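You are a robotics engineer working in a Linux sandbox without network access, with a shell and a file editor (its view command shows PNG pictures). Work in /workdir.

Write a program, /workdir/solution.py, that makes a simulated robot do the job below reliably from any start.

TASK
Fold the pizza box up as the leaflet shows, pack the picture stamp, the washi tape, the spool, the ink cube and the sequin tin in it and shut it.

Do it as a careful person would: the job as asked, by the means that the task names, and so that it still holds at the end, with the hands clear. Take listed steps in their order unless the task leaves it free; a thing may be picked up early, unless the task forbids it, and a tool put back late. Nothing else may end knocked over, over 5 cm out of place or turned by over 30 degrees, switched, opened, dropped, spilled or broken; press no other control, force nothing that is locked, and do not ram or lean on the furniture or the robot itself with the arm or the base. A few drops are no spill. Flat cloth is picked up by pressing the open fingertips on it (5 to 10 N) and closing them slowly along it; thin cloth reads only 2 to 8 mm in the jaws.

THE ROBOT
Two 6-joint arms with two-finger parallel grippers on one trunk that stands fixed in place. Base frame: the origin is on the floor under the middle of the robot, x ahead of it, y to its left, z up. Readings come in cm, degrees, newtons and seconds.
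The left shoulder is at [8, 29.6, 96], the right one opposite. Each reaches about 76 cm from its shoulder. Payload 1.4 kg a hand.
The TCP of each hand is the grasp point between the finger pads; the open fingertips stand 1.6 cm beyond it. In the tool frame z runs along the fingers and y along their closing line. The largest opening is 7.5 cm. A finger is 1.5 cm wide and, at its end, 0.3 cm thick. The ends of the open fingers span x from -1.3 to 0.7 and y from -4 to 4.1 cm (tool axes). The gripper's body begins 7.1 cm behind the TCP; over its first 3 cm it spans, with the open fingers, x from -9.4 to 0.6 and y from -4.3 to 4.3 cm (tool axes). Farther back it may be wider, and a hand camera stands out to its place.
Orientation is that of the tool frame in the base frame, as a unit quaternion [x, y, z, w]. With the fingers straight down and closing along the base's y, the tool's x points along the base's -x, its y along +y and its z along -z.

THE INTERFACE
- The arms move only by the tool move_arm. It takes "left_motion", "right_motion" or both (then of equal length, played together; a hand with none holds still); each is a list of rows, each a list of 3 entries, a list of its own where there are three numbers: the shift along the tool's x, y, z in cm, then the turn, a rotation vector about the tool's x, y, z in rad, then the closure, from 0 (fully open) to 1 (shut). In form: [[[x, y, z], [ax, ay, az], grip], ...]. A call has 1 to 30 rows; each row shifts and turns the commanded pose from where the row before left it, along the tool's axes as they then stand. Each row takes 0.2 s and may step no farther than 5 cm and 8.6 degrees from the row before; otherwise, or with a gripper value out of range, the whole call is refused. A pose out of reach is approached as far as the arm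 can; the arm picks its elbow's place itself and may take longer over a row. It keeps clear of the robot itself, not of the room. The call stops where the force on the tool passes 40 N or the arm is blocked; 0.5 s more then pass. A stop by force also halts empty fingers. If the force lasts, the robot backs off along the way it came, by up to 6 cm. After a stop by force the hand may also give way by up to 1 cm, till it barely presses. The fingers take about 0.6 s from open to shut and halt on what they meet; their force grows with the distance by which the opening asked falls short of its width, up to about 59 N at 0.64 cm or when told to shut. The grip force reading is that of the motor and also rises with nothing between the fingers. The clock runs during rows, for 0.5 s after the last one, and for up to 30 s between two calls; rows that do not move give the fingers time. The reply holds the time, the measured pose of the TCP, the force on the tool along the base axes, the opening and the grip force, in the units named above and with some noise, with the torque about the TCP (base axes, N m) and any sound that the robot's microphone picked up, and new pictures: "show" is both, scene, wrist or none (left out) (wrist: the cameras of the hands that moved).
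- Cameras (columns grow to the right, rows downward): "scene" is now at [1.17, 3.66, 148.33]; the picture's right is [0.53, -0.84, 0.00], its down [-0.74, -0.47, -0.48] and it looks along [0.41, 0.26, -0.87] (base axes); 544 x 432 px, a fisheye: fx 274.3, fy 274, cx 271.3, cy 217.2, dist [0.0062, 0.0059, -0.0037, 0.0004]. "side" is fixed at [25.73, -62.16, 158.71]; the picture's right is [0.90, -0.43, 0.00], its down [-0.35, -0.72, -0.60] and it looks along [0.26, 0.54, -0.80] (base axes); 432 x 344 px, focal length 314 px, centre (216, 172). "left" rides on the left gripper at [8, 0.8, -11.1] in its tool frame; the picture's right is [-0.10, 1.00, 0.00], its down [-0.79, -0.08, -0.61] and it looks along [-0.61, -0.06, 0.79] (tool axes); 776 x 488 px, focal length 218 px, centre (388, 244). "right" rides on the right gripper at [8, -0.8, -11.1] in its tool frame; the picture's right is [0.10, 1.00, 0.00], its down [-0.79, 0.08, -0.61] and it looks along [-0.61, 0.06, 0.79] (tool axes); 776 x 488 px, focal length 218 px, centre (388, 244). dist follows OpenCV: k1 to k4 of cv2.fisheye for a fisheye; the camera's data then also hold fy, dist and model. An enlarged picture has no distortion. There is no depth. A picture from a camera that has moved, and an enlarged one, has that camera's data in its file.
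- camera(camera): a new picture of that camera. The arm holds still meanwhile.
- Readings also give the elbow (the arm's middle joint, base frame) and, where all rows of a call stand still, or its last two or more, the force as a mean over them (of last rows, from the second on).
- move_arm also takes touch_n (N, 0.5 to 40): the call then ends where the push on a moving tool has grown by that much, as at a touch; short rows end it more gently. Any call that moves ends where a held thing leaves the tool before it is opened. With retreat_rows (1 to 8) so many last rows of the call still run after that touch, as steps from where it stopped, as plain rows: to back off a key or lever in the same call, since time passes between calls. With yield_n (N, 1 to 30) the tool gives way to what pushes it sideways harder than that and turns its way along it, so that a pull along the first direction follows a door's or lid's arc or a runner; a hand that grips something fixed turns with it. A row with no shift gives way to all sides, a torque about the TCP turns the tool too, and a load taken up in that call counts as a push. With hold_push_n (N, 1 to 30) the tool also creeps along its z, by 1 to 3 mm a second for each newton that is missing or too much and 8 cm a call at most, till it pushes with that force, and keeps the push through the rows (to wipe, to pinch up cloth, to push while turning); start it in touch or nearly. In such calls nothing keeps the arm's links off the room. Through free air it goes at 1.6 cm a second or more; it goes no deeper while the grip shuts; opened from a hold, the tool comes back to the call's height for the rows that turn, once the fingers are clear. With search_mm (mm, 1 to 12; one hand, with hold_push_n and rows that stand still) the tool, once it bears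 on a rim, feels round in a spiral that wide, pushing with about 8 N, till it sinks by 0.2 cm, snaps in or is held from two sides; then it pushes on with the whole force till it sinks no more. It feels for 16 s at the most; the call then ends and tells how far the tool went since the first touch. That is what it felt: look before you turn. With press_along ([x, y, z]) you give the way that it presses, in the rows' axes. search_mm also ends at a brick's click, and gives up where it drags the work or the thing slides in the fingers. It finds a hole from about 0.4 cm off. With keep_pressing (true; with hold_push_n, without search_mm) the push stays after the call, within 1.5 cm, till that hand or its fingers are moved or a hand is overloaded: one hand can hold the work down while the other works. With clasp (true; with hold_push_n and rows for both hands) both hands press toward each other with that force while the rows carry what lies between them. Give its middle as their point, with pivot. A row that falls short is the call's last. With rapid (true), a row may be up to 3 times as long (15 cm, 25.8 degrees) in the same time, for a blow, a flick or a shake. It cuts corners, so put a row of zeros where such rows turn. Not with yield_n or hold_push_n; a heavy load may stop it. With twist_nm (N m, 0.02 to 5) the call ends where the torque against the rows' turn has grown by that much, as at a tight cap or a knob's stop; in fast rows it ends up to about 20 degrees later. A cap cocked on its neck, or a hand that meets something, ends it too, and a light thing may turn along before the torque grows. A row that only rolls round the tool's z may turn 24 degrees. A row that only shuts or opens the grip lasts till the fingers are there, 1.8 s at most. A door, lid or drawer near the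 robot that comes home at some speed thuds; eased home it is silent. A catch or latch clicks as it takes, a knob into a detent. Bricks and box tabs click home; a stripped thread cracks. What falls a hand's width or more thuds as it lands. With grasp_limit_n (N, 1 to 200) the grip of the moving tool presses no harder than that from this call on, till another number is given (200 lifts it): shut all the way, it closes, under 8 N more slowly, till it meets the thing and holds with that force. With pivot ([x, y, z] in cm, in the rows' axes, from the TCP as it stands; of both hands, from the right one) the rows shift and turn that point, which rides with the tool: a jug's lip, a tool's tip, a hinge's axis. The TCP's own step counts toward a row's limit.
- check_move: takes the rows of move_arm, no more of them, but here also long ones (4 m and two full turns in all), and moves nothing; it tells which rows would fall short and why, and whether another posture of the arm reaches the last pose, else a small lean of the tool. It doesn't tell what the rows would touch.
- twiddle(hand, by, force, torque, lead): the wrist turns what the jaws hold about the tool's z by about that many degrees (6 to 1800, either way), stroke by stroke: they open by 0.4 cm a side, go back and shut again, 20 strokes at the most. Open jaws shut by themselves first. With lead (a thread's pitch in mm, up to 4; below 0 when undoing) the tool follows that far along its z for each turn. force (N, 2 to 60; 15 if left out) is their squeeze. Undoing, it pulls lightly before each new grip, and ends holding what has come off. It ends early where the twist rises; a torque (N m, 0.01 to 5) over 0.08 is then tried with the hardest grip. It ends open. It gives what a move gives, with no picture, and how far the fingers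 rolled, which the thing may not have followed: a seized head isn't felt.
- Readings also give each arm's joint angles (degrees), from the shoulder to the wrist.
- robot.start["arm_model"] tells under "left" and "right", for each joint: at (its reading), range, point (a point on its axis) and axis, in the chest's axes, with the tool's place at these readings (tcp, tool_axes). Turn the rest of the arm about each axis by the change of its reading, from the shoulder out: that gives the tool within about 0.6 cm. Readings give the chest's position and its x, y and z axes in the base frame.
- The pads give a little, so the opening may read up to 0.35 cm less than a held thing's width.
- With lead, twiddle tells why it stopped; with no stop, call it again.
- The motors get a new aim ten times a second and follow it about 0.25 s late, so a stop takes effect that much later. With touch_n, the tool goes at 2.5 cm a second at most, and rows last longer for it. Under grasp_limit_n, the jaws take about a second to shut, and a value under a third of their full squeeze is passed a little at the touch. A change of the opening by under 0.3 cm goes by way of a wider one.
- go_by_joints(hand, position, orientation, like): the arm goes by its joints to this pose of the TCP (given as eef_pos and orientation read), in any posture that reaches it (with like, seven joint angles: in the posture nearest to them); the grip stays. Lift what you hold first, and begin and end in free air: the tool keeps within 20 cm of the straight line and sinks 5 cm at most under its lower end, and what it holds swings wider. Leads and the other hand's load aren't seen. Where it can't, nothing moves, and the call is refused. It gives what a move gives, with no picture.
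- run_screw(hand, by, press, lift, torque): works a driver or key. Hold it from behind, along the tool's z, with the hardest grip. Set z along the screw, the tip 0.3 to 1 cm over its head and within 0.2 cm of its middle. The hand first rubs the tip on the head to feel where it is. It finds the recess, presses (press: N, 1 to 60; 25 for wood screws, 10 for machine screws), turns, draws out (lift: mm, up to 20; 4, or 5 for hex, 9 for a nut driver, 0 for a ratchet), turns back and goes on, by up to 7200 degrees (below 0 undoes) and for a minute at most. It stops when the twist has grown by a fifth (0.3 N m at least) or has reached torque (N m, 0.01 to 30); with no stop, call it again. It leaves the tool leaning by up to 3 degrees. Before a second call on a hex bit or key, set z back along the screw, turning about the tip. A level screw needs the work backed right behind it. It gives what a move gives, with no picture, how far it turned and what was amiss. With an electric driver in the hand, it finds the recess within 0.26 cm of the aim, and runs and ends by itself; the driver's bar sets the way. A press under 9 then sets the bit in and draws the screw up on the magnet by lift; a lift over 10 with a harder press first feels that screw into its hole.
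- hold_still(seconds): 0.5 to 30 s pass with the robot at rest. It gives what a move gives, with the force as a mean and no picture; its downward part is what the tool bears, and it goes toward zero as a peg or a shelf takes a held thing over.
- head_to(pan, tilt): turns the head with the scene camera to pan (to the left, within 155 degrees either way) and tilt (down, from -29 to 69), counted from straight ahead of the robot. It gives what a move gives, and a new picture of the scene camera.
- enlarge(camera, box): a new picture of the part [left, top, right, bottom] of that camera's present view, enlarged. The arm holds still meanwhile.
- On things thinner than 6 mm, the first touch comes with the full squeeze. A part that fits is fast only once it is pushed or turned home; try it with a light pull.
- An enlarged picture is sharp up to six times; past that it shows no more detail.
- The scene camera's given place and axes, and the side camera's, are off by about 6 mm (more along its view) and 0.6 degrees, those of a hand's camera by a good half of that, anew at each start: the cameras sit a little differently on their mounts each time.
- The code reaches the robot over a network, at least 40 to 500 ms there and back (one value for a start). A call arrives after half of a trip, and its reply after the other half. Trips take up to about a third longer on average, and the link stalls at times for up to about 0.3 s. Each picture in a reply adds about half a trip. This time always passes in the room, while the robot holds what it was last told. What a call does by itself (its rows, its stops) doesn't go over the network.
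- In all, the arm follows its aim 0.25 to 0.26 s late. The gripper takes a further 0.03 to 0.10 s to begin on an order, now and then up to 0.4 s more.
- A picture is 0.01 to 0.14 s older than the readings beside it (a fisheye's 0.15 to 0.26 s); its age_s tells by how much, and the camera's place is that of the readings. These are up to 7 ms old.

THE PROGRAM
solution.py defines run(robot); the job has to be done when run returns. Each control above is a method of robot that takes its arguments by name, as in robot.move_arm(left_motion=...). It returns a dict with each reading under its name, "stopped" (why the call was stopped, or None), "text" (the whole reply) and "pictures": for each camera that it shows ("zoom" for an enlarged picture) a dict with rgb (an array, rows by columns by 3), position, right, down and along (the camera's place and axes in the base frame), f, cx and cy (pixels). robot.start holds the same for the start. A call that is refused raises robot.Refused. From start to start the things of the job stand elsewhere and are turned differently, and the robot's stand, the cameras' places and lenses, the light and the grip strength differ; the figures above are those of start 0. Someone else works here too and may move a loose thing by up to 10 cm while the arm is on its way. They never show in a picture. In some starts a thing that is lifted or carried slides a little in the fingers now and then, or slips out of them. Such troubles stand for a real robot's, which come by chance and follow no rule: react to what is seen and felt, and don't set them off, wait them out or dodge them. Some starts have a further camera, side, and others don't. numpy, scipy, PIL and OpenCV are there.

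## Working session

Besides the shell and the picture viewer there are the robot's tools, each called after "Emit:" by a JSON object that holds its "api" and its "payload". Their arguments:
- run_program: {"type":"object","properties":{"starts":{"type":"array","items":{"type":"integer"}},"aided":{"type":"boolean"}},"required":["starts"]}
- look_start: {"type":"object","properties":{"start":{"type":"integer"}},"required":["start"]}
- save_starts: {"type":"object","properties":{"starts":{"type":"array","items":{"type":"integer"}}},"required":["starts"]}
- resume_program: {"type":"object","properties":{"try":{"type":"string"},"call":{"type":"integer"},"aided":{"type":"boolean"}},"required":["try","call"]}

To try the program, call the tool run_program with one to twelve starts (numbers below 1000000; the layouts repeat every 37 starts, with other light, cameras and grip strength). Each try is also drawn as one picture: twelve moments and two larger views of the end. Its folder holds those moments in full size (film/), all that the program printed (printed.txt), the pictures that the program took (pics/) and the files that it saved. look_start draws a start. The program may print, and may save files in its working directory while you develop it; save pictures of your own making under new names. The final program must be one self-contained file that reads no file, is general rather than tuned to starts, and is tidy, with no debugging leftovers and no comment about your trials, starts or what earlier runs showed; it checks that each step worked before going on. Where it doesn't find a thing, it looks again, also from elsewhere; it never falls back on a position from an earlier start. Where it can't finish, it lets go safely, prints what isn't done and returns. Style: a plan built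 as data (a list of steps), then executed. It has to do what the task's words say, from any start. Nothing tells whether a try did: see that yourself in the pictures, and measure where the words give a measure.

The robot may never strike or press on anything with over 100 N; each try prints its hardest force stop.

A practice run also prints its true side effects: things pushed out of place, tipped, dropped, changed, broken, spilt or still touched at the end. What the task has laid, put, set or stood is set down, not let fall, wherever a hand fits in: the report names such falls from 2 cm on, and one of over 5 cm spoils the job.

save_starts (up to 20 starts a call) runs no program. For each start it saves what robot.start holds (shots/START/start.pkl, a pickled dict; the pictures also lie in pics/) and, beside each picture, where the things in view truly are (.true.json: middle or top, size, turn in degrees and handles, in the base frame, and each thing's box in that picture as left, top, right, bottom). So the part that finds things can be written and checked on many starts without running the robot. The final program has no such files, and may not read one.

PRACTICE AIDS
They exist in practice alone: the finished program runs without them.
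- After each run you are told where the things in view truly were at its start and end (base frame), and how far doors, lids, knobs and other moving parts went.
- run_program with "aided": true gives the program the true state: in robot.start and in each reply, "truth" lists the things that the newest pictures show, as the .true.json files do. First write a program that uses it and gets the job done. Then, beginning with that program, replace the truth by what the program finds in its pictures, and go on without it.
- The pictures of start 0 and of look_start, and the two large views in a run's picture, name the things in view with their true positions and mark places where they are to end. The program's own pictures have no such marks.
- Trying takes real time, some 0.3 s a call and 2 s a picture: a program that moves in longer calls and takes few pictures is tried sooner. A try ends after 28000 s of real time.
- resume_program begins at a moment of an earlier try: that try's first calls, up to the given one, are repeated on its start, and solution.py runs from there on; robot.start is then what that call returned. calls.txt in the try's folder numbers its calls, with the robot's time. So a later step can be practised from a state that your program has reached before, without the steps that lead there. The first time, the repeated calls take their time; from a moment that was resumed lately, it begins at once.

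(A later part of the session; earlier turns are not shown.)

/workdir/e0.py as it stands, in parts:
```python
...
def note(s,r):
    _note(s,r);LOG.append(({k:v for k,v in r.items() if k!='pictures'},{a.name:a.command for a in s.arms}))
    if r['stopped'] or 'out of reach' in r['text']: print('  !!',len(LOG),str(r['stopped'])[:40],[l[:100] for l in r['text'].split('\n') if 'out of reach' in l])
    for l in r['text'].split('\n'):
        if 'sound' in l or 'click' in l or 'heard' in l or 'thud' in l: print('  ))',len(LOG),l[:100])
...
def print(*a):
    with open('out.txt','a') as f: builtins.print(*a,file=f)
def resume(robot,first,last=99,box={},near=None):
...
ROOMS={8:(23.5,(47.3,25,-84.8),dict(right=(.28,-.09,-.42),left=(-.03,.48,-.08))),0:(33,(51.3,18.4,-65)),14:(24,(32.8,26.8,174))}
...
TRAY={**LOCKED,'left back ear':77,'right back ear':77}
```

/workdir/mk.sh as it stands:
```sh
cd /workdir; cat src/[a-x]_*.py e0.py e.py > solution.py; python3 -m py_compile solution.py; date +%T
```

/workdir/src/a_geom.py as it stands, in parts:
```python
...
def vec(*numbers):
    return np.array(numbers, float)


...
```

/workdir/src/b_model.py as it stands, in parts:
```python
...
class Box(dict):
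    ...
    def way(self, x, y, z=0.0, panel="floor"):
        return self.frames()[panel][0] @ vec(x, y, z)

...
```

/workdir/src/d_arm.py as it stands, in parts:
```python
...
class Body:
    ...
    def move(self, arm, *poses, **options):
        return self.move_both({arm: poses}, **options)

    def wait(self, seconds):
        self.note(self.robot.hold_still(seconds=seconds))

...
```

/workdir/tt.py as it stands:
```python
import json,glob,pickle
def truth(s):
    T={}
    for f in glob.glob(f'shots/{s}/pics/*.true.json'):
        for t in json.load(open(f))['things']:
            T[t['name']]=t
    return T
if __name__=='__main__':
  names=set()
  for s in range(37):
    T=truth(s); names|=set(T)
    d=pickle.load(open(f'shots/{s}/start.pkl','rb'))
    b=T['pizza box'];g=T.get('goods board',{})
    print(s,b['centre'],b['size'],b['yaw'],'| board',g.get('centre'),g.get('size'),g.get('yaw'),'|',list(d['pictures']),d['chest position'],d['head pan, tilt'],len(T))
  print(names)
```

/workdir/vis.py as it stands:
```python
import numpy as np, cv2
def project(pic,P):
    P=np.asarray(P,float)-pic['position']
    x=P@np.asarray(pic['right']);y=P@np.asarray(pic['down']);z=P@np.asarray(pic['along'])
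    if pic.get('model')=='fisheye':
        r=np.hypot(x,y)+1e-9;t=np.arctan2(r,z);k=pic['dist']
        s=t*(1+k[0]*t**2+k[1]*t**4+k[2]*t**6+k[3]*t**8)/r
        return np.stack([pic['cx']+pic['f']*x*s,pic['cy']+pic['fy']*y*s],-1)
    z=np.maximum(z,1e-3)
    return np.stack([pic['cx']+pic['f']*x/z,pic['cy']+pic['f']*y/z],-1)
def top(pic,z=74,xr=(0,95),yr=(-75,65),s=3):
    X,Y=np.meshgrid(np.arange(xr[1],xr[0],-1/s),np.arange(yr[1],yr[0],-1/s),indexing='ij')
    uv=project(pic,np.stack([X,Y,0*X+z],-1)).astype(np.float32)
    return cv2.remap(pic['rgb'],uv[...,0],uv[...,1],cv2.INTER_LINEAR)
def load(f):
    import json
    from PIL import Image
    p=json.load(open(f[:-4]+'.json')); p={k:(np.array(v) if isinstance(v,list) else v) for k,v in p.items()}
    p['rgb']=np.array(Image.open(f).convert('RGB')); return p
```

```bash
cd /workdir && cat src/h_lid.py src/w_main.py src/x_dbg.py; echo ------; cat e0.py; echo -----; cat e.py; echo ----; cat sim.py; cat lr.sh dv.py lg.py
```

```text
# The lid.


def swung(box, swing):
    """The box with its lid swung up from the table by this angle, shared out as the two creases take it."""
    back = np.interp(swing, (0, 50, 90, 135, 180), (0, 40, 64, 88, 90))
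    return box.but({"back": back, "lid": swing - back})


class LiftLid(Task):
    """Lifts the lid and the back wall off the table by a wing, which pivots between the fingertips."""

    name = "back wall"
    HIGHEST = 50

    def done(self, job):
        return job.box["back"] + job.box["lid"] > 8

    def grip(self, box, key, swing, z=0.0, width=0.0):
        hand, flip, pitch = key
        wing, x = f"{hand} wing", 7.69 if hand == "right" else -7.69
        tip = swung(box, swing).point(x, 25, 2.6, "lid")
        return tip + Z * z, Pinch(box, wing, 0, flip, pitch, 0).upright, width

    def ways(self, box):
        ways, now = [], box["back"] + box["lid"]
        for key in product(("right", "left"), (1, -1), (0, 12, 25, 35)):
            poses = [self.grip(box, key, now, 6, WIDEST), *(self.grip(box, key, s) for s in (now, 30, self.HIGHEST))]
            if not clashes(raised_edges(swung(box, self.HIGHEST), f"{key[0]} wing"), poses[-1]):
                ways.append(Way(key, poses, 0.1 * key[2]))
        return steadied(ways, clamps(box, (0, 22, 36)))

    def attempt(self, job, arm, key):
        box, body, now = job.box, job.body, job.box["back"] + job.box["lid"]
        rest = 20
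        body.move(arm, self.grip(box, key, now, 4, 3), self.grip(box, key, now, 0, 3), grasp_limit_n=200)
        body.move(arm, *[self.grip(box, key, now)] * 8, grasp_limit_n=9)
        body.move(arm, *(self.grip(box, key, swing) for swing in np.linspace(now, self.HIGHEST, 7)), pace=0.8, show='scene')
        body.wait(8)
        body.move(arm, *(self.grip(box, key, swing) for swing in np.linspace(self.HIGHEST, rest, 6)), pace=1)
        body.move(arm, *[self.grip(box, key, rest, 0, 2.5)] * 4, self.grip(box, key, rest, 6, 2.5))
        job.expect({"back": rest - 3, "lid": 3})


class ShutLid(Task):
    """Slips a finger under the lid's end, swings it over and presses it down."""

    name = "lid"

    def done(self, job):
        return job.box["back"] + job.box["lid"] > 175

    @staticmethod
    def behind(box, pinch, swing):
        x, z = pinch.place(swung(box, swing).point(0, 30.07, 0, "lid"))
        roll = np.interp(swing, (40, 100), (-35, -15))
        slope = max(swing, 85 + roll)
        return pinch.outer(x - 3.5 * cos(slope), z - 3.5 * sin(slope), roll)

    def ways(self, box):
        def poses(pinch):
            x, z = pinch.place(box.point(0, 30.07, 0, "lid"))
            return [pinch.outer(x + 1.5, z + 6, -35), pinch.outer(x + 1.5, max(0, z - 6), -35),
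                    *(self.behind(box, pinch, swing) for swing in (60, 90, 120, 150, 180))]
        ways = pinch_ways(box, "back", (0,), poses, NAMES)
        return steadied(ways, clamps(box, (0, 22, 36)), 5)

    def attempt(self, job, arm, key):
        box, move, pinch = job.box, job.body.move, Pinch(job.box, "back", *key)
        x, z = pinch.place(box.point(0, 30.07, 0, "lid"))
        low = max(0.2, z - 6)
        move(arm, pinch.outer(x + 1.5, z + 3, -35), pinch.outer(x + 1, low, -35), pinch.outer(x - 2, low, -35),
             pace=1, grasp_limit_n=200)
        for swing in np.linspace(box["back"] + box["lid"] + 5, 120, 8):
            move(arm, self.behind(box, pinch, swing), pace=0.8, show='scene')
        job.park(job.other(arm))
        for swing in (130,140,150,160,165,170,175,180):
            move(arm, self.behind(box, pinch, swing), pace=0.6, show='scene')
        move(arm, arm.pressing(self.behind(box, pinch, 180), -8*Z), pace=0.4)
        job.body.wait(10)
        for swing in (180,176,170,160):
            move(arm, self.behind(box, pinch, swing), pace=0.6, show='scene')
        job.expect({"back": 90, "lid": 90})


# The job.

PARKED = {name: (vec(32, 42 * s, 97), hand_turn(20 * s, 20, 20 * s), WIDEST) for name, s in (("left", 1), ("right", -1))}


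class Job:
    """What is known of the table, the box and the goods, and the work on them."""

    def __init__(self, robot):
        self.robot, self.body = robot, Body(robot)
        self.box = self.room = self.resting = None
        self.parked = set()
        self.goods = {}

    def expect(self, changes, shift=1.0, swivel=2.0):
        self.box = self.box.but(changes)

    def in_room(self, pose):
        """Where a pose given for a box at the origin lies now."""
        spins, tips = spread(place_of(self.box)[None], pose[0][None])
        return tips[0, 0], spins[0] @ pose[1], pose[2]

    def other(self, arm):
        return self.body.arms[arm is self.body.left]

    def go(self, arm, pose):
        """Brings an arm to a pose, over everything that stands on the table."""
        if self.resting and self.resting[0] is arm:
            self.body.move(arm, *self.resting[2], pace=1)
            self.resting = None
        self.parked.discard(arm)
        height = max(TABLE + 7, self.box.carry(MARK_AT, MARK_PANEL)[:, 2].max() + 2)
        tip, turn = arm.true(arm.tip, arm.turn)
        if np.linalg.norm((pose[0] - tip)[:2]) < 4 and np.linalg.norm(unspin(turn.T @ pose[1])) < 8:
            height = pose[0][2]
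        if not (self.body.travel(arm, pose, height) or self.body.travel(arm, pose, height)):
            raise Trouble(f"the {arm.name} arm could not get to its place")

    def park(self, arm):
        if arm not in self.parked:
            self.go(arm, PARKED[arm.name])
            self.parked.add(arm)

    def steady(self, arm, rest):
        """Has an arm press the box to the table, or keep out of the way if there is no rest for it."""
        if rest is None:
            self.park(arm)
        elif not self.resting or self.resting[:2] != (arm, rest.key):
            worker = self.other(arm)
            if hand_gap([self.in_room(pose) for pose in rest.poses], (worker.tip, worker.turn, 0)) < 8:
                self.park(worker)
            self.go(arm, self.in_room(rest.poses[0]))
            self.look(arm)
            tip, turn, width = self.in_room(rest.poses[1])
            if rest.key[0] == "press":
                leave = [(tip + 0.7 * Z, turn, width)]
                self.body.move(arm, *leave, (tip + 0.15 * Z, turn, width), pace=1.5)
                self.body.hold_down(arm, 12)
            else:
                leave = [(tip, turn, width)] * 3 + [self.in_room(rest.poses[0])]
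                self.body.move(arm, *leave[:1:-1], *[(tip, turn, 0)] * 4, pace=1.5, grasp_limit_n=200)
            self.resting = (arm, rest.key, leave)

    def let_go(self):
        for arm in self.body.arms:
            self.park(arm)

    def shift_box(self, arm, way, goal):
        self.park(self.other(arm))
        self.go(arm, self.in_room(way.poses[0]))
        self.look(arm)
        move, start = self.body.move, place_of(self.box)
        over, on = map(self.in_room, way.poses)
        if way.key[0] == "press":
            step = (goal - start) * (1, 1, 0)
            goal = start + step
            pushed = [arm.pressing((on[0] + share * (step + 1.6 * unit(step)), *on[1:]), -Z * 11)
                      for share in (0, 0, 0.25, 0.5, 0.75, 1, 1)]
            move(arm, over, (on[0] + 0.5 * Z, *on[1:]))
            move(arm, *pushed, (on[0] + step + 0.5 * Z, *on[1:]), pace=1.0)
            self.box = placed(self.box, goal)
        else:
            move(arm, over, on, (*on[:2], 0), grasp_limit_n=200)
            path = []
            for share in np.linspace(0, 1, 7):
                self.box = placed(self.box, start + share * wrap(goal - start))
                path.append((*self.in_room(way.poses[1])[:2], 0))
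            move(arm, *path, pace=1.5, swing=5)
            move(arm, *[self.in_room(way.poses[1])] * 2)
        move(arm, self.in_room(way.poses[0]))
        self.expect({}, 1.5, 4)

    def ready(self, tasks, later):
        """One of the tasks with an arm, a way and a rest for it, after moving the box if none can be reached."""
        arms = self.body.arms
        for moves_left in range(4, -1, -1):
            origin, here = placed(self.box, (0, 0, 0)), place_of(self.box)
            wanted, needed = [task.ways(origin) for task in tasks], tasks[0].next_ways(origin)
            choices = ((task, self.room.choose(arms, ways, here, self.resting)) for task, ways in zip(tasks, wanted))
            choice = next(((task, *choice) for task, choice in choices if choice), None)
            if choice and (not needed or self.room.choose(arms, needed, here)):
                return choice
            coming = [task.ways(origin) for task in later]
            found = moves_left and (self.room.better_place(arms, self.box, wanted, needed, coming)
                                    or needed and not choice
                                    and self.room.better_place(arms, self.box, wanted, None, coming))
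            if found:
                self.shift_box(*found)
            elif choice:
                return choice
            else:
                break
        raise Trouble(f"the {tasks[0].name} cannot be reached")

    def work(self, tasks, later):
        """Does the tasks of one step in whichever order suits, looking after every attempt."""
        tasks = list(tasks)
        while tasks:
            task, arm, way, rest = self.ready(tasks, later)
            tasks.remove(task)
            self.approach(arm, way, rest)
            for _ in range(task.attempts):
                if task.done(self):
                    break
                before = arm, way.key, rest and rest.key
                _, arm, way, rest = self.ready([task], tasks or later)
                if (arm, way.key, rest and rest.key) != before or self.far_from(arm, way):
                    self.approach(arm, way, rest)
                task.attempt(self, arm, way.key)
                ways = task.ways(placed(self.box, (0, 0, 0)))
                self.go(arm, self.in_room(next((again for again in ways if again.key == way.key), way).poses[0]))
                self.look(arm)
            if not task.done(self):
                raise Trouble(f"the {task.name} did not come right in {task.attempts} attempts")

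    def far_from(self, arm, way):
        return np.linalg.norm(self.in_room(way.poses[0])[0] - arm.tip) > 4

    def approach(self, arm, way, rest):
        self.steady(self.other(arm), rest)
        self.go(arm, self.in_room(way.poses[0]))
        self.look(arm)


def make_plan():
    """The steps in the leaflet's order: what each is called, and its tasks."""
    middle = (-2, -1, 0, 1, 2)
    return [
        ("stand the sides up", [Fold(f"{hand} side", 5.13, 62, 140) for hand in ("right", "left")]),
        ("crease the sides", [PressSide(f"{hand} side") for hand in ("right", "left")]),
        ("turn the ears in", [TurnEar(f"{hand} {end} ear", least)
                              for end, least in (("back", 85), ("front", 66)) for hand in ("right", "left")]),
        ("lift the front edge", [Fold("inner", 4.93, 6, None, middle)]),
        ("raise the front wall", [RaiseFront()]),
        ("roll the inner wall into its slots", [RollIn()]),
        ("stand the wings and the flap up", [Fold("right wing", 4.28, 87, 163, (-2, 0, 2)),
                                             Fold("left wing", 4.28, 87, 163, (-2, 0, 2)),
                                             Fold("flap", 4.18, 96, 175, (-3, 0, 3))]),
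        ("raise the back wall", [LiftLid()]),
        ("shut the lid", [ShutLid()]),
    ]


def run(robot):
    job, plan = Job(robot), make_plan()
    finished = 0
    try:
        job.survey()
        for title, tasks in plan:
            job.work(tasks, [task for _, later in plan[finished + 1:finished + 2] for task in later])
            finished += 1
            print("done:", title)
    except (Trouble, robot.Refused) as trouble:
        print(f"stopped, as {trouble}; not done:", ", ".join(title for title, _ in plan[finished:]))
    job.let_go()
import time,pickle
from PIL import Image
np.set_printoptions(precision=2,suppress=True,linewidth=170)
def tr(r):
    o=[]
    for t in r.get('truth',[]):
        n=t['name'].replace('pizza box','').strip().replace('right ','R').replace('left ','L').replace('front ','f').replace('back ','b').replace('lid w','w')
        if 'now' in t and abs(t['now'])>1.5: o.append(f"{n} {t['now']:.0f}")
        if n=='': o.append(f"{t['centre'][0]},{t['centre'][1]},{t['yaw']:.0f}"+(f" t{t['tilt']}" if t['tilt'] else ''))
    return '; '.join(sorted(o))
TN={'front wall':'front','wall top':'top','inner wall':'inner','back wall':'back','lid flap':'flap','right lid wing':'right wing','left lid wing':'left wing'}
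def tbox(r,box=None):
    box=box or flat_box(0,0,0);ch={}
    for t in r['truth']:
        n=t['name'].replace('pizza box','').strip()
        if n=='': ch.update(x=t['centre'][0],y=t['centre'][1],yaw=t['yaw'])
        elif 'now' in t: ch[TN.get(n,n)]=t['now']
    return box.but(ch)
def dump(box,pic,tag,n=[0]):
    im=pic['rgb'].copy()
    flat,panel,_,oc=visible_edges(box,pic,edge_image(pic,box))
    for (u,v),o in zip(project(pic,box.carry(flat,panel)),oc):
        cv2.circle(im,(int(u+.5),int(v+.5)),1,(0,0,255) if o else (255,0,0),-1)
    n[0]+=1;Image.fromarray(im).save(f'{n[0]:03d}_{tag}.jpg',quality=90)
def patch(robot):
    if 'arm_model' not in robot.start: robot.start['arm_model']=ARM_MODEL
def rep(b,arm,tag):
    print(tag,(arm.tip-arm.command[0]).round(1),arm.force.round(0),arm.width,b.reply[arm.name+'_grasp_force'],tr(b.reply),b.reply['stopped'] or '',*[l for l in b.reply['text'].split('\n') if 'sound' in l or 'click' in l or 'heard' in l])
ARM_MODEL= {'left': {'at': [11.4, 20.19, 0.0, 86.66, 73.43, 90.21, 11.26], 'range': [[-148.0, 173.0], [-88.0, 118.0], [0.0, 0.0], [2.0, 175.0], [-88.0, 88.0], [2.0, 178.0], [-118.0, 118.0]], 'point': [[6.0, 30.0, -4.09], [7.96, 29.6, 0.0], [7.96, 29.6, 0.0], [16.89, 27.8, 24.78], [41.58, 22.82, 23.42], [45.42, 22.05, 16.0], [41.53, 22.85, 12.49]], 'axis': [[0.0, 0.0, -1.0], [0.1977, 0.9803, 0.0], [0.0, 0.0, 0.0], [0.1977, 0.9803, 0.0], [0.1977, 0.9803, 0.0], [0.9802, -0.1977, -0.0049], [0.004, -0.0046, 1.0]], 'slides': [False, False, False, False, False, False, False], 'tcp': [37.08, 22.92, -0.59], 'tool_axes': [[-1.0, 0.0026, 0.004], [0.0026, 1.0, 0.0046], [-0.004, 0.0046, -1.0]]}, 'right': {'at': [45.01, 18.99, 0.0, 88.32, 72.58, 90.1, 44.83], 'range': [[-148.0, 173.0], [-88.0, 118.0], [0.0, 0.0], [2.0, 175.0], [-88.0,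 88.0], [2.0, 178.0], [-118.0, 118.0]], 'point': [[6.0, -30.0, -4.09], [7.41, -28.58, 0.0], [7.41, -28.58, 0.0], [13.49, -22.51, 24.96], [31.29, -4.71, 23.4], [34.09, -1.9, 16.01], [31.31, -4.7, 12.47]], 'axis': [[0.0, 0.0, 1.0], [-0.7072, 0.707, 0.0], [0.0, 0.0, 0.0], [-0.7072, 0.707, 0.0], [-0.7072, 0.707, 0.0], [-0.707, -0.7072, -0.002], [0.0027, 0.0001, -1.0]], 'slides': [False, False, False, False, False, False, False], 'tcp': [26.94, -4.71, -0.64], 'tool_axes': [[-1.0, -0.0031, -0.0027], [-0.0031, 1.0, 0.0001], [0.0027, 0.0001, -1.0]]}}
------
LOG=[];DATA=[]
_note=Body.note
def note(s,r):
    _note(s,r);LOG.append(({k:v for k,v in r.items() if k!='pictures'},{a.name:a.command for a in s.arms}))
    if r['stopped'] or 'out of reach' in r['text']: print('  !!',len(LOG),str(r['stopped'])[:40],[l[:100] for l in r['text'].split('\n') if 'out of reach' in l])
    for l in r['text'].split('\n'):
        if 'sound' in l or 'click' in l or 'heard' in l or 'thud' in l: print('  ))',len(LOG),l[:100])
Body.note=note
def flush():
    pickle.dump(LOG,open('log.pkl','wb'));pickle.dump(DATA,open('data.pkl','wb'))
def jpg(pic): return dict(pic,rgb=cv2.imencode('.jpg',pic['rgb'],[1,97])[1])
NEAR={(51,-14):33,(39,-10):23.5}
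def tboard(T):
    P=np.array([complex(*T[n]['centre'][:2]) for n in ('picture stamp','washi tape','spool','ink cube','sequin tin') if n in T])
    Q=np.array([q for n,q in zip(('picture stamp','washi tape','spool','ink cube','sequin tin'),(-3.4,-3.7+9.2j,3.8+4.5j,3.9-5j,-3.4-9.3j)) if n in T])
    r=((P-P.mean())*np.conj(Q-Q.mean())).sum();r/=abs(r);c=P.mean()-r*Q.mean()
    return (c.real,c.imag,np.degrees(np.angle(r)))
def calib(job,arm):
    pic=job.robot.enlarge(camera=arm.name,box=[300,165,476,275])['pictures']['zoom']
    m=find_mount(arm,pic);print('mount',arm.name,m)
    if m is not None: arm.mount=m
def tsurvey(job):
    r=job.robot.start
    job.box=tbox(r);T={t['name']:t for t in r['truth']}
    near=NEAR.get((round(job.box['x']),round(job.box['y'])),job.box['x']-16)
    job.room=Room(near,near+35,tboard(T));print('room',near,np.round(job.room.board,1))
def tlook(job,arm):
    if not arm.mount.any() and arm.width>7.4: calib(job,arm)
    r=job.robot.camera(camera=arm.name)
    pic=arm.view(r['pictures'][arm.name]);exp=job.box;e0=arm.error
    job.box=tbox(r,job.box)
    if job.body.clicks or job.box['flap']>80: job.box=tbox(job.robot.camera(camera='scene'),job.box)
    _,arm.error,m,_=fit(job.box,pic,arm.tip,arm.error,[.2,.2,.2,.8,.8,.8] if arm.error.any() else [.5,.5,.5,2,2,2],{})
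    DATA.append(dict(pic=jpg(pic),box=dict(job.box),expected=dict(exp),tip=arm.tip,turn=arm.turn,error=arm.error,before=e0,arm=arm.name,truth=r['truth'],call=len(LOG),width=arm.width,joints=arm.joints))
    ch=' '.join(f'{k} {job.box[k]:.1f}' if k in('x','y') else f'{k} {job.box[k]:.0f}' for k in job.box if abs(wrap(job.box[k]-LAST.get(k,0)))>(.45 if k in('x','y') else 1.5))
    for k in job.box:
        if abs(wrap(job.box[k]-LAST.get(k,0)))>(.45 if k in('x','y') else 1.5): LAST[k]=job.box[k]
    if ch or m.get('all',0)<.5: print(f" L{len(DATA)-1} c{CALLS[0]}/{len(LOG)} t{job.body.reply['clock']:.0f} {arm.name[0]} m{m.get('all',0):.1f}",ch.replace('right ','R').replace('left ','L').replace('front e','fe').replace('back e','be'))
LAST={}
Job.survey=tsurvey;Job.look=tlook
_sb=Job.shift_box
def sb(job,arm,way,goal):
    print('shift',arm.name,way.key,place_of(job.box).round(0),goal.round(0));_sb(job,arm,way,goal)
Job.shift_box=sb
CALLS=[0]
class Counted:
    def __init__(s,r): s.r=r;s.start=r.start;s.Refused=r.Refused;patch(r)
    def __getattr__(s,n):
        CALLS[0]+=1;return getattr(s.r,n)
import builtins
def print(*a):
    with open('out.txt','a') as f: builtins.print(*a,file=f)
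def resume(robot,first,last=99,box={},near=None):
    job=Job(robot);plan=make_plan()
    r=robot.head_to(pan=-10,tilt=60);robot.start['truth']=robot.start['truth']+r['truth']
    job.box=tbox(robot.start,flat_box(0,0,0).but(box))
    job.room=Room(near[0],near[0]+35,near[1])
    for arm in job.body.arms: arm.mount=vec(*near[2][arm.name])
    for i in range(first,min(last,len(plan))):
        job.work(plan[i][1],[t for _,l in plan[i+1:i+2] for t in l]);print('done',plan[i][0])
    return job
ROOMS={8:(23.5,(47.3,25,-84.8),dict(right=(.28,-.09,-.42),left=(-.03,.48,-.08))),0:(33,(51.3,18.4,-65)),14:(24,(32.8,26.8,174))}
_run=run
def run(robot):
    try: main(Counted(robot))
    except Trouble as t: print('TROUBLE',t)
    finally: flush()
def shot(job,cam,tag,pts):
    r=job.robot.camera(camera=cam);pic=r['pictures'][cam]
    if cam!='scene' and cam!='side':
        arm=getattr(job.body,cam);pic=shifted(arm.view(pic),arm.tip,arm.error)
    uv=project(pic,np.array(pts));c=uv.mean(0);h=max(20,abs(uv-c).max()*1.1)
    H,W=pic['rgb'].shape[:2]
    bx=[int(max(0,c[0]-h)),int(max(0,c[1]-h)),int(min(W,c[0]+h)),int(min(H,c[1]+h))]
    Image.fromarray(job.robot.enlarge(camera=cam,box=bx)['pictures']['zoom']['rgb']).save(tag+'.jpg')
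TRAY={**LOCKED,'left back ear':77,'right back ear':77}
-----
def main(robot):
    ShutLid.attempts=1
    job=resume(robot,7,7,near=ROOMS[8],box={**TRAY,'flap':103,'left wing':90,'right wing':95})
    p=make_plan()
    job.work(p[2][1][:2],[]);job.work(p[7][1],[]);job.box['back']=min(job.box['back'],12);job.work(p[8][1],[]);job.let_go()
----
from dev import *
import dev,sys
G=vars(dev)
exec(open('src/x_dbg.py').read(),G);exec(open('e0.py').read(),G)
class Fake:
    class Refused(Exception): pass
    def __init__(s,n):
        s.start=pickle.load(open(f'shots/{n}/start.pkl','rb'));s.start['truth']=list(truth(n).values())
        s.arms={a:Arm(a,s.start) for a in('left','right')};s.r=dict(s.start,stopped=None,text='');s.clock=0;s.bad=0
    def move_arm(s,**k):
        r=s.r=dict(s.r)
        for n,a in s.arms.items():
            rows=k.get(n+'_motion')
            if not rows: continue
            p=np.array(r[n+'_eef_pos']);R=Rotation.from_quat(r[n+'_orientation']).as_matrix();worst=99
            for sh,tu,g in rows:
                assert np.linalg.norm(sh)<=5.0 and np.degrees(np.linalg.norm(tu))<=8.6,(sh,tu)
                p=p+R@sh;R=R@spin(np.degrees(tu));j,m=a.solve(p+R@TIP,R)
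                if m<worst: worst=m;w=(p.round(0),j.round(0))
            if worst<-14 and V: print('   margin',n,worst.round(0),*w)
            s.bad+=worst<-14
            r[n+'_eef_pos']=p;r[n+'_orientation']=Rotation.from_matrix(R).as_quat();r[n+'_width']=7.5*(1-g)
            if m>-50: r[n+'_joint angles']=np.insert(j,2,0)
        s.clock+=.2*len(rows or [0]*len(k.get('left_motion',[])))+.8
        return r
Fake.hold_still=lambda s,seconds:s.r
def look(job,arm): job.robot.clock+=.5
Job.look=look
G['rep']=lambda *a:0
_seat=RollIn.seat
def seat(s,job,*a): job.body.clicks=2;_seat(s,job,*a)
RollIn.seat=seat
V=len(sys.argv)==2;G['print']=print
Body.note=G['_note']
for n in map(int,sys.argv[1:]) if len(sys.argv)>1 else range(37):
    out=[];t=time.time()
    if not V: G['print']=lambda *a:out.append(' '.join(map(str,a)))
    def survey(job):
        G['tsurvey'](job);job.box=truebox(n)
        near={0:33,1:33,5:38,10:33,14:24,8:23.5,35:18}.get(n,np.clip(job.box['x']-16,18,38));job.room.near=near;job.room.far=near+35
    Job.survey=survey
    f=Fake(n);G['_run'](f)
    print(n,f'cpu {time.time()-t:.0f} clock {f.clock:.0f} bad {f.bad}',''.join('|' if o[:4]=='done' else o[6]+('p' if 'press' in o else 'c') if o[:5]=='shift' else '' if o[:4]=='room' else ' '+o[:50] for o in out))
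R=$(ls -t runs | head -1); cat runs/$R/out.txt; A=$1; B=$2; C=$3; shift 3; [ $# = 0 ] && set front top inner; python3 lg.py $R $A $B $C "$@" | sed 's/left front ear/Le/;s/right front ear/Re/;s/left side/Ls/;s/right side/Rs/;s/  */ /g;s/stopped in row.*/!/' | cut -c1-140
from dev import *
import sys
D=pickle.load(open(f'runs/{sys.argv[1]}/data.pkl','rb'));ims=[]
for i in map(int,sys.argv[3:]):
    d=D[i];pic=dict(d['pic'],rgb=cv2.imdecode(d['pic']['rgb'],1))
    im=draw(Box(d['box']),shifted(pic,d['tip'],d['error'])) if sys.argv[2]=='1' else pic['rgb']
    ims.append(im[0:330,130:650])
show(ims,2)
from dev import *
import sys
exec(open('src/x_dbg.py').read())
L=pickle.load(open(f'runs/{sys.argv[1]}/log.pkl','rb'));n=sys.argv[2]
B=flat_box(0,0,0)
for i,(r,c) in list(enumerate(L))[int(sys.argv[3]):int(sys.argv[4])]:
    B=tbox(r,B);T=Rotation.from_quat(r[n+'_orientation']).as_matrix();t=r[n+'_eef_pos']+T@TIP
    if len(sys.argv)>9 and str(B)==globals().get('last'): continue
    last=str(B);print(i,t.round(1),(t-c[n][0]).round(1),np.round(r[n+'_contact_force']),r[n+'_width'],r[n+'_grasp_force']," ".join(f"{k} {v:.1f}" for k,v in B.items() if k in sys.argv[5:]),B["x"],B["y"],(r["stopped"] or "")[:18])
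```

```bash
cd /workdir && ls runs | tail -8 && cat runs/075*/out.txt | cut -c1-150 && ls runs/075*/ && ls runs/075*/pics | tail -30 && tail -5 runs/075*/calls.txt | cut -c1-200; cat dev.py mont.py v.py
```

```text
068_start8
069_start8
070_start8
071_start8
072_start8
073_start8
074_start8
075_start8
shift left ('right side', 0, 1, 0, 0) [ 43.  -6. 150.] [ 35.   3. 160.]
 L0 c5/2 t861 l m0.7 x 43.0 y -6.4 yaw 150 front 89 top 89 inner 90 flap 103 Rside 90 Rfear 90 Rbear 77 Rwing 95 Lside 90 Lfear 90 Lbear 77 Lwing 90
 L1 c12/7 t872 r m0.7 x 34.9 y 2.7 yaw 160
 L2 c17/10 t880 l m0.7 flap 105
 L3 c24/15 t896 l m0.8 Rbear 92
shift left ('right side', 0, 1, 0, 0) [ 35.   3. 160.] [ 33.   6. 170.]
 L4 c29/18 t905 l m0.8 y 3.3
 L5 c36/23 t914 r m0.8 x 33.4 y 5.6 yaw 169 flap 103
 L6 c41/26 t924 l m0.8 y 6.2
 L7 c48/31 t940 l m0.7 Lbear 92
 L10 c64/41 t976 r m0.5 inner 92 back 17
 L11 c68/43 t981 l m0.8 top 87 back 12
  !! 55 None ['left hand out of reach, approached as far as the arm can: row 5 (row 5: the arm would meet the other']
  !! 64 stopped in row 2 (right hand): the force []
  !! 65 stopped in row 9 (right hand): the force []
  !! 67 stopped in row 7 (right hand): the force []
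  !! 68 stopped in row 6 (right hand): the force []
 L13 c101/72 t1045 r m0.7 x 36.1 y 21.0 yaw 164 back 84 lid 14 flap 135 Rbear 94 Lbear 94
TROUBLE the lid did not come right in 1 attempts
calls.txt
data.pkl
film
film.png
log.pkl
out.txt
pics
printed.txt
solution.py
535_scene.json
535_scene.png
538_scene.json
538_scene.png
539_scene.json
539_scene.png
540_scene.json
540_scene.png
541_scene.json
541_scene.png
542_scene.json
542_scene.png
543_scene.json
543_scene.png
544_scene.json
544_scene.png
545_scene.json
545_scene.png
548_scene.json
548_scene.png
549_scene.json
549_scene.png
550_scene.json
550_scene.png
551_scene.json
551_scene.png
554_right.json
554_right.png
555_scene.json
555_scene.png
493 1041.7 s move_arm
494 1043.7 s move_arm
495 1044.7 s move_arm
496 1044.8 s camera
497 1045.0 s camera
import glob,json,pickle,time
from PIL import Image
for f in sorted(glob.glob('/workdir/src/[a-w]_*.py')): exec(compile(open(f).read(),f,'exec'))
np.set_printoptions(precision=2,suppress=True,linewidth=170)
from vis import load
from tt import truth
def draw(box,pic,k=1):
    im=cv2.resize(pic['rgb'],None,fx=k,fy=k,interpolation=cv2.INTER_CUBIC)
    flat,panel,n,oc=visible_edges(box,pic,edge_image(pic,box))
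    for (u,v),o in zip(project(pic,box.carry(flat,panel)),oc):
        cv2.circle(im,(int((u+.5)*k),int((v+.5)*k)),1,(0,0,255) if o else (255,0,0),-1)
    return im
def show(ims,cols=2):
    H=max(i.shape[0] for i in ims);W=max(i.shape[1] for i in ims);cols=min(cols,len(ims))
    M=Image.new('RGB',(W*cols,H*((len(ims)+cols-1)//cols)))
    for k,i in enumerate(ims): M.paste(Image.fromarray(i),(W*(k%cols),H*(k//cols)))
    M.save('/workdir/pics/m.png')
def truebox(s):
    T=truth(s);b=T['pizza box'];P=[];Q=[]
    for n,q in {'':(0,0),' right side':(10.71,0),' left side':(-10.71,0),' back wall':(0,11.24),' front wall':(0,-11.23),' inner wall':(0,-16.96),' lid':(0,21.92),' lid flap':(0,32.15),' right back ear':(10.7,11.18),' right front ear':(10.7,-11.24),' left front ear':(-10.7,-11.24),' right lid wing':(9.69,22.26)}.items():
        if 'pizza box'+n in T: P.append(complex(*T['pizza box'+n]['centre'][:2]));Q.append(complex(*q))
    P=np.array(P);Q=np.array(Q);r=((P-P.mean())*np.conj(Q-Q.mean())).sum();r/=abs(r);c=P.mean()-r*Q.mean()
    return flat_box(c.real,c.imag,np.degrees(np.angle(r)))
import sys
from PIL import Image, ImageDraw
def mont(files,out,cols=3,w=None):
    ims=[Image.open(f).convert('RGB') for f in files]
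    if w: ims=[i.resize((w,int(i.height*w/i.width)),Image.LANCZOS) for i in ims]
    W=max(i.width for i in ims);H=max(i.height for i in ims)
    cols=min(cols,len(ims))
    M=Image.new('RGB',(W*cols,H*((len(ims)+cols-1)//cols)))
    for k,i in enumerate(ims):
        ImageDraw.Draw(i).text((3,3),files[k].split('/')[-1],fill=(255,255,0))
        M.paste(i,(W*(k%cols),H*(k//cols)))
    M.save(out)
if __name__=='__main__':
    mont(sys.argv[3:],'pics/m.png',int(sys.argv[1]),int(sys.argv[2]))
import sys,glob,os
from PIL import Image, ImageDraw
# v.py cam cols crop(l,t,r,b|0) scale [idx...]   newest run unless RUN set
run=os.environ.get('RUN'); run=sorted(glob.glob(f'runs/{run}_*' if run else 'runs/*'),key=os.path.getmtime)[-1]
fs=[f for c in sys.argv[1].split(',') for f in glob.glob(f'{run}/pics/*_{c}.png') if '/000_' not in f]
fs.sort(key=lambda f:int(os.path.basename(f).split('_')[0]))
print(run,len(fs))
if len(sys.argv)>5: fs=[fs[int(i)] for i in sys.argv[5:]]
ims=[Image.open(f).convert('RGB') for f in fs]
if sys.argv[3]!='0': ims=[i.crop(tuple(map(int,sys.argv[3].split(',')))) if i.width>700 else i for i in ims]
w=int(sys.argv[4]); ims=[i.resize((w,i.height*w//i.width),Image.LANCZOS) for i in ims]
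cols=min(int(sys.argv[2]),len(ims));H=max(i.height for i in ims)
M=Image.new('RGB',(w*cols,H*((len(ims)+cols-1)//cols)))
for k,i in enumerate(ims):
    ImageDraw.Draw(i).text((3,3),os.path.basename(fs[k]),fill=(255,255,0)); M.paste(i,(w*(k%cols),H*(k//cols)))
M.save('pics/m.png')
```

View /workdir/start0/pics/000_scene.png

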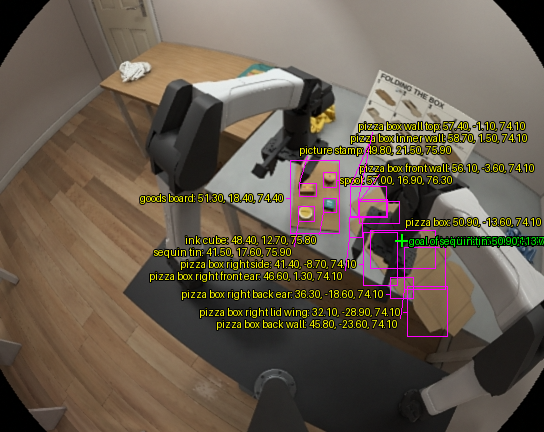

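```bash
cd /workdir && python3 - <<'E'
import glob,os
from PIL import Image,ImageDraw
fs=sorted(glob.glob('runs/075_start8/pics/*_scene.png'),key=lambda f:int(os.path.basename(f).split('_')[0]))
print([os.path.basename(f)[:3] for f in fs])
fs=fs[-23:][::2]
M=Image.new('RGB',(4*330,3*300))
for k,f in enumerate(fs):
    i=Image.open(f).convert('RGB').crop((130,90,350,290)).resize((330,300),Image.LANCZOS)
    ImageDraw.Draw(i).text((3,3),os.path.basename(f),fill=(255,255,0));M.paste(i,(330*(k%4),300*(k//4)))
M.save('pics/m.png')
E
python3 lg.py 075_start8 right 40 72 back lid flap yaw | cut -c1-150; sed -n '440,500p' runs/075_start8/calls.txt | tr '\n' ';' | cut -c1-1500
```

```text
['455', '459', '466', '471', '478', '483', '490', '495', '502', '505', '509', '512', '518', '522', '526', '528', '529', '530', '531', '532', '533', '534', '535', '538', '539', '540', '541', '542', '543', '544', '545', '548', '549', '550', '551', '555']
40 [ 36.8 -17.7  87.4] [ 0.1  0.1 -0.3] [ 0. -0.  1.] 7.49 0.1 yaw 169.0 back 0.0 lid -1.2 flap 103.2 33.6 6.2 
41 [ 36.8 -17.7  87.4] [ 0.1  0.1 -0.3] [-0. -0.  0.] 7.49 0.1 yaw 169.0 back 0.0 lid -1.3 flap 103.2 33.6 6.2 
42 [ 36.8 -17.7  87.4] [ 0.1  0.1 -0.3] [-0.  1.  0.] 7.49 0.0 yaw 169.0 back 0.0 lid -1.3 flap 103.2 33.6 6.2 
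43 [ 36.8 -17.7  87.4] [ 0.1  0.1 -0.3] [-0. -0.  0.] 7.49 0.2 yaw 169.0 back 0.0 lid -1.4 flap 103.2 33.6 6.4 
44 [ 28.1 -21.9  85.7] [ 0.1 -0.  -0.5] [ 2. -0.  0.] 7.49 0.1 yaw 169.0 back 0.0 lid -1.4 flap 103.2 33.7 6.4 
45 [ 29.4 -17.8  76.8] [ 0.2  0.1 -0.3] [ 2. -1. -3.] 7.49 0.0 yaw 169.0 back 0.0 lid -1.4 flap 103.2 33.7 6.4 
46 [ 29.5 -17.3  78.9] [ 0.2  0.  -0.5] [ 0. -2. -3.] 7.49 0.0 yaw 169.0 back 0.0 lid -0.7 flap 103.2 33.7 6.4 
47 [ 29.7 -15.3  83.9] [ 0.   0.1 -0.4] [-2. -1. -2.] 7.49 0.0 yaw 169.0 back 0.0 lid 4.0 flap 103.2 33.7 6.4 
48 [ 30.2 -12.3  87.9] [-0.1  0.1 -0.6] [-3. -2. -1.] 7.49 0.1 yaw 169.0 back 0.0 lid 8.7 flap 103.2 33.7 6.4 
49 [30.8 -8.9 90.7] [-0.1 -0.1 -0.4] [-4. -2. -2.] 7.49 0.0 yaw 169.0 back 0.0 lid 10.1 flap 103.2 33.7 6.4 
50 [31.6 -5.1 92.2] [-0.2 -0.1 -0.4] [-6. -4. -2.] 7.49 0.1 yaw 170.0 back 0.0 lid 10.3 flap 103.2 33.7 6.4 
51 [32.3 -1.1 92.7] [-0.2 -0.1 -0.5] [-5. -5. -2.] 7.49 0.0 yaw 170.0 back 0.0 lid 10.2 flap 103.2 33.7 6.4 
52 [33.1  2.7 92.4] [-0.2 -0.3 -0.5] [-4. -4. -2.] 7.49 0.0 yaw 170.0 back 0.0 lid 9.8 flap 103.2 33.7 6.4 
53 [33.7  6.1 91.3] [-0.2 -0.5 -0.4] [-4. -5. -1.] 7.49 0.0 yaw 170.0 back 0.0 lid 24.1 flap 103.2 33.7 6.5 
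54 [33.8  6.1 91.4] [-0.2 -0.5 -0.4] [-4. -4. -1.] 7.49 0.0 yaw 169.0 back 0.0 lid 19.3 flap 103.2 33.9 7.5 
55 [33.8  6.1 91.4] [-0.2 -0.5 -0.4] [-3. -4. -1.] 7.49 0.1 yaw 170.0 back 90.5 lid 19.2 flap 103.2 33.9 7.5 
56 [34.2  8.5 90.3] [-0.2 -0.4 -0.3] [-5. -5. -1.] 7.49 0.1 yaw 172.0 back 90.5 lid 22.2 flap 103.2 34.1 9.6 
57 [34.6 10.3 88.8] [-0.2 -0.4 -0.2] [-3. -3.  3.] 7.49 0.0 yaw 174.0 back 90.5 lid 21.3 flap 107.6 34.3 12.4 
58 [35.  11.4 86.9] [-0.1 -0.6 -0.3] [ -8. -10.   0.] 7.49 0.1 yaw 172.0 back 90.5 lid 22.4 flap 124.5 34.7 14.1 
59 [35.2 12.6 85.2] [-0.1 -0.4  0. ] [-3. -5.  4.] 7.49 0.1 yaw 169.0 back 90.6 lid 27.1 flap 139.6 34.9 15.5 
60 [35.1 12.7 85. ] [-0.2 -0.7  0.8] [-4. -7. 15.] 7.49 0.6 yaw 169.0 back 90.6 lid 27.8 flap 140.0 34.9 15.5 
61 [35.  12.7 84.6] [-0.3 -0.9  1.5] [-0. -6. 30.] 7.5 0.6 yaw 169.0 back 90.6 lid 27.9 flap 141.6 34.9 15.6 
62 [34.8 12.6 83.9] [-0.6 -1.2  1.9] [ 1. -6. 38.] 7.5 0.3 yaw 169.0 back 90.7 lid 28.0 flap 144.5 34.9 15.6 
63 [34.9 12.7 85. ] [-0.4 -1.2  4.1] [-3. -6. 14.] 7.49 0.5 yaw 169.0 back 90.6 lid 27.8 flap 143.5 34.8 15.6 stopped in row 2 (
64 [34.9 12.7 85. ] [-0.3 -0.3  5.3] [-2. -4. 14.] 7.49 0.1 yaw 169.0 back 90.6 lid 27.9 flap 145.7 34.8 15.6 stopped in row 9 (
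65 [34.9 12.7 85. ] [0. 0. 0.] [-0. -2. 14.] 7.5 0.6 yaw 169.0 back 90.6 lid 27.9 flap 145.9 34.8 15.6 
66 [34.9 12.7 85. ] [-0.5 -1.2  4.1] [ 0. -1. 16.] 7.49 0.1 yaw 169.0 back 90.6 lid 28.1 flap 145.9 34.8 15.6 stopped in row 7 (
67 [34.8 12.8 84.9] [-0.5 -1.1  3.2] [ 2. -1. 14.] 7.5 0.2 yaw 169.0 back 90.6 lid 28.4 flap 145.7 34.7 15.6 stopped in row 6 (
68 [34.6 12.6 84. ] [-0.7 -1.   0.9] [ 2. -3. 33.] 7.5 0.3 yaw 169.0 back 90.7 lid 28.5 flap 145.8 34.7 15.6 
69 [34.9 12.8 85. ] [-0.3 -0.2 -0.2] [-3. -5. 12.] 7.5 0.5 yaw 169.0 back 90.6 lid 28.2 flap 145.8 34.7 15.7 
70 [35.7 15.  86.8] [ 0.  -0.4 -1.2] [2. 0. 4.] 7.49 0.2 yaw 167.0 back 88.9 lid 11.0 flap 144.7 36.1 20.0 
71 [35.4 15.2 87.8] [-0.3 -0.1 -0.3] [6. 5. 0.] 7.49 0.0 yaw 164.0 back 83.6 lid 13.9 flap 135.2 36.1 21.0 
440 937.2 s move_arm;441 938.9 s move_arm;442 940.4 s move_arm;443 940.5 s camera;444 940.7 s camera;445 943.2 s move_arm;446 943.4 s camera;447 943.6 s camera;448 946.5 s move_arm;449 950.2 s move_arm;450 950.3 s camera;451 950.5 s camera;452 952.0 s move_arm;453 955.8 s move_arm;454 960.2 s move_arm;455 968.9 s hold_still;456 971.7 s move_arm;457 973.9 s move_arm;458 975.6 s move_arm;459 975.8 s camera;460 976.0 s camera;461 978.7 s move_arm;462 980.9 s move_arm;463 981.0 s camera;464 981.2 s camera;465 984.2 s move_arm;466 987.9 s move_arm;467 988.0 s camera;468 988.2 s camera;469 991.8 s move_arm;470 993.0 s move_arm;471 995.2 s move_arm;472 997.3 s move_arm;473 999.2 s move_arm;474 1001.1 s move_arm;475 1003.0 s move_arm;476 1004.9 s move_arm;477 1006.5 s move_arm;478 1008.4 s move_arm;479 1011.4 s move_arm;480 1013.1 s move_arm;481 1014.8 s move_arm;482 1016.2 s move_arm;483 1017.7 s move_arm;484 1018.8 s move_arm;485 1019.9 s move_arm;486 1021.0 s move_arm;487 1022.0 s move_arm;488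 1024.3 s move_arm;489 1035.0 s hold_still;490 1036.9 s move_arm;491 1038.8 s move_arm;492 1040.2 s move_arm;493 1041.7 s move_arm;494 1043.7 s move_arm;495 1044.7 s move_arm;496 1044.8 s camera;497 1045.0 s camera;
```

View /workdir/pics/m.png

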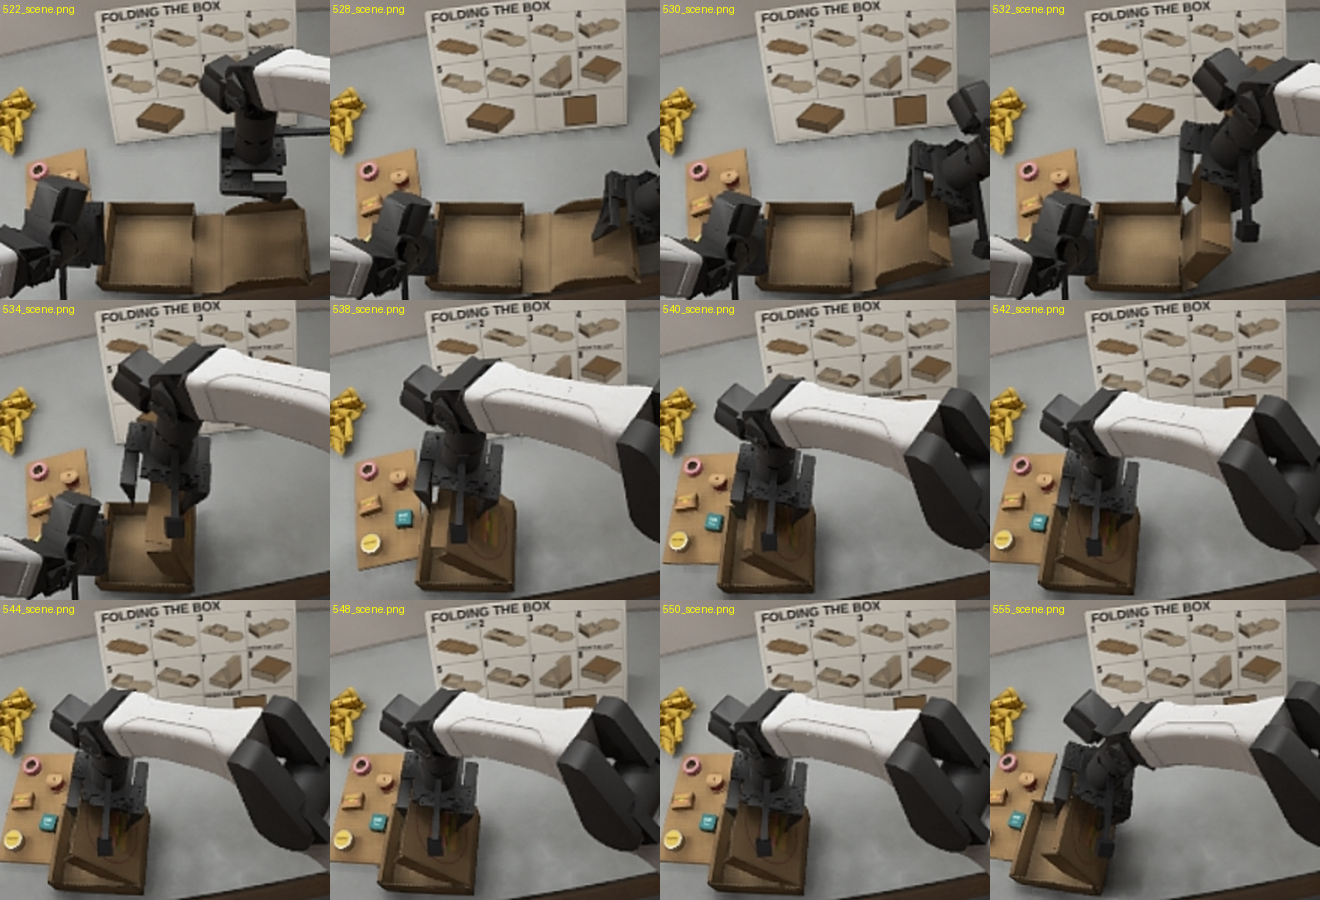

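```bash
cd /workdir && python3 - <<'E'
import pickle,numpy as np
D=pickle.load(open('runs/075_start8/data.pkl','rb'))
for d in D[-5:]: print(d['arm'],d['error'].round(2).tolist(),d['call'])
E
cat > e.py <<'E'
def main(robot):
    job=resume(robot,7,7,near=ROOMS[8],box={**TRAY,'flap':103,'left wing':90,'right wing':95,'back':90.5})
    b=job.body;L,R=b.arms;box=job.box
    print(box)
    L.command=(L.tip,L.turn,0)
    t,T=R.tip.copy(),R.turn.copy()
    b.move(R,(t-1.5*Z,T,7.5),pace=.5,show='scene')
    l,LT=L.tip.copy(),L.turn.copy()
    b.move(L,*[(l,LT,2.5)]*4,(l+2.7*Z,LT,2.5),(l+3.5*Z+box.way(0,-5),LT,2.5),(l+9*Z+box.way(0,-14),LT,7.5),pace=1.5,show='both')
    for z in (87,85,83.5,82.5,81.5,81,80.5,80,79.6,79.2):
        if not b.move(R,(vec(t[0],t[1],z),T,7.5),pace=.5,show='scene') or R.force[2]>15: break
        b.note({**b.reply,**robot.camera(camera='left')})
    b.wait(10)
    for z in (80,80.5,81.5,83,85):
        b.move(R,(vec(t[0],t[1],z),T,7.5),pace=.5,show='scene')
    robot.camera(camera='left')
E
sh mk.sh
```

```text
right [0.02, -0.2, -0.04, -0.78, -2.09, 0.44] 34
right [0.19, 0.45, 0.08, -1.45, -0.83, 0.05] 41
left [-0.31, -0.46, 0.23, -3.55, -2.57, 0.83] 43
right [-0.22, 0.11, -0.49, -1.94, -0.85, 0.46] 45
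right [0.08, 0.08, -0.72, -1.29, -2.44, -0.32] 72
18:47:36
```

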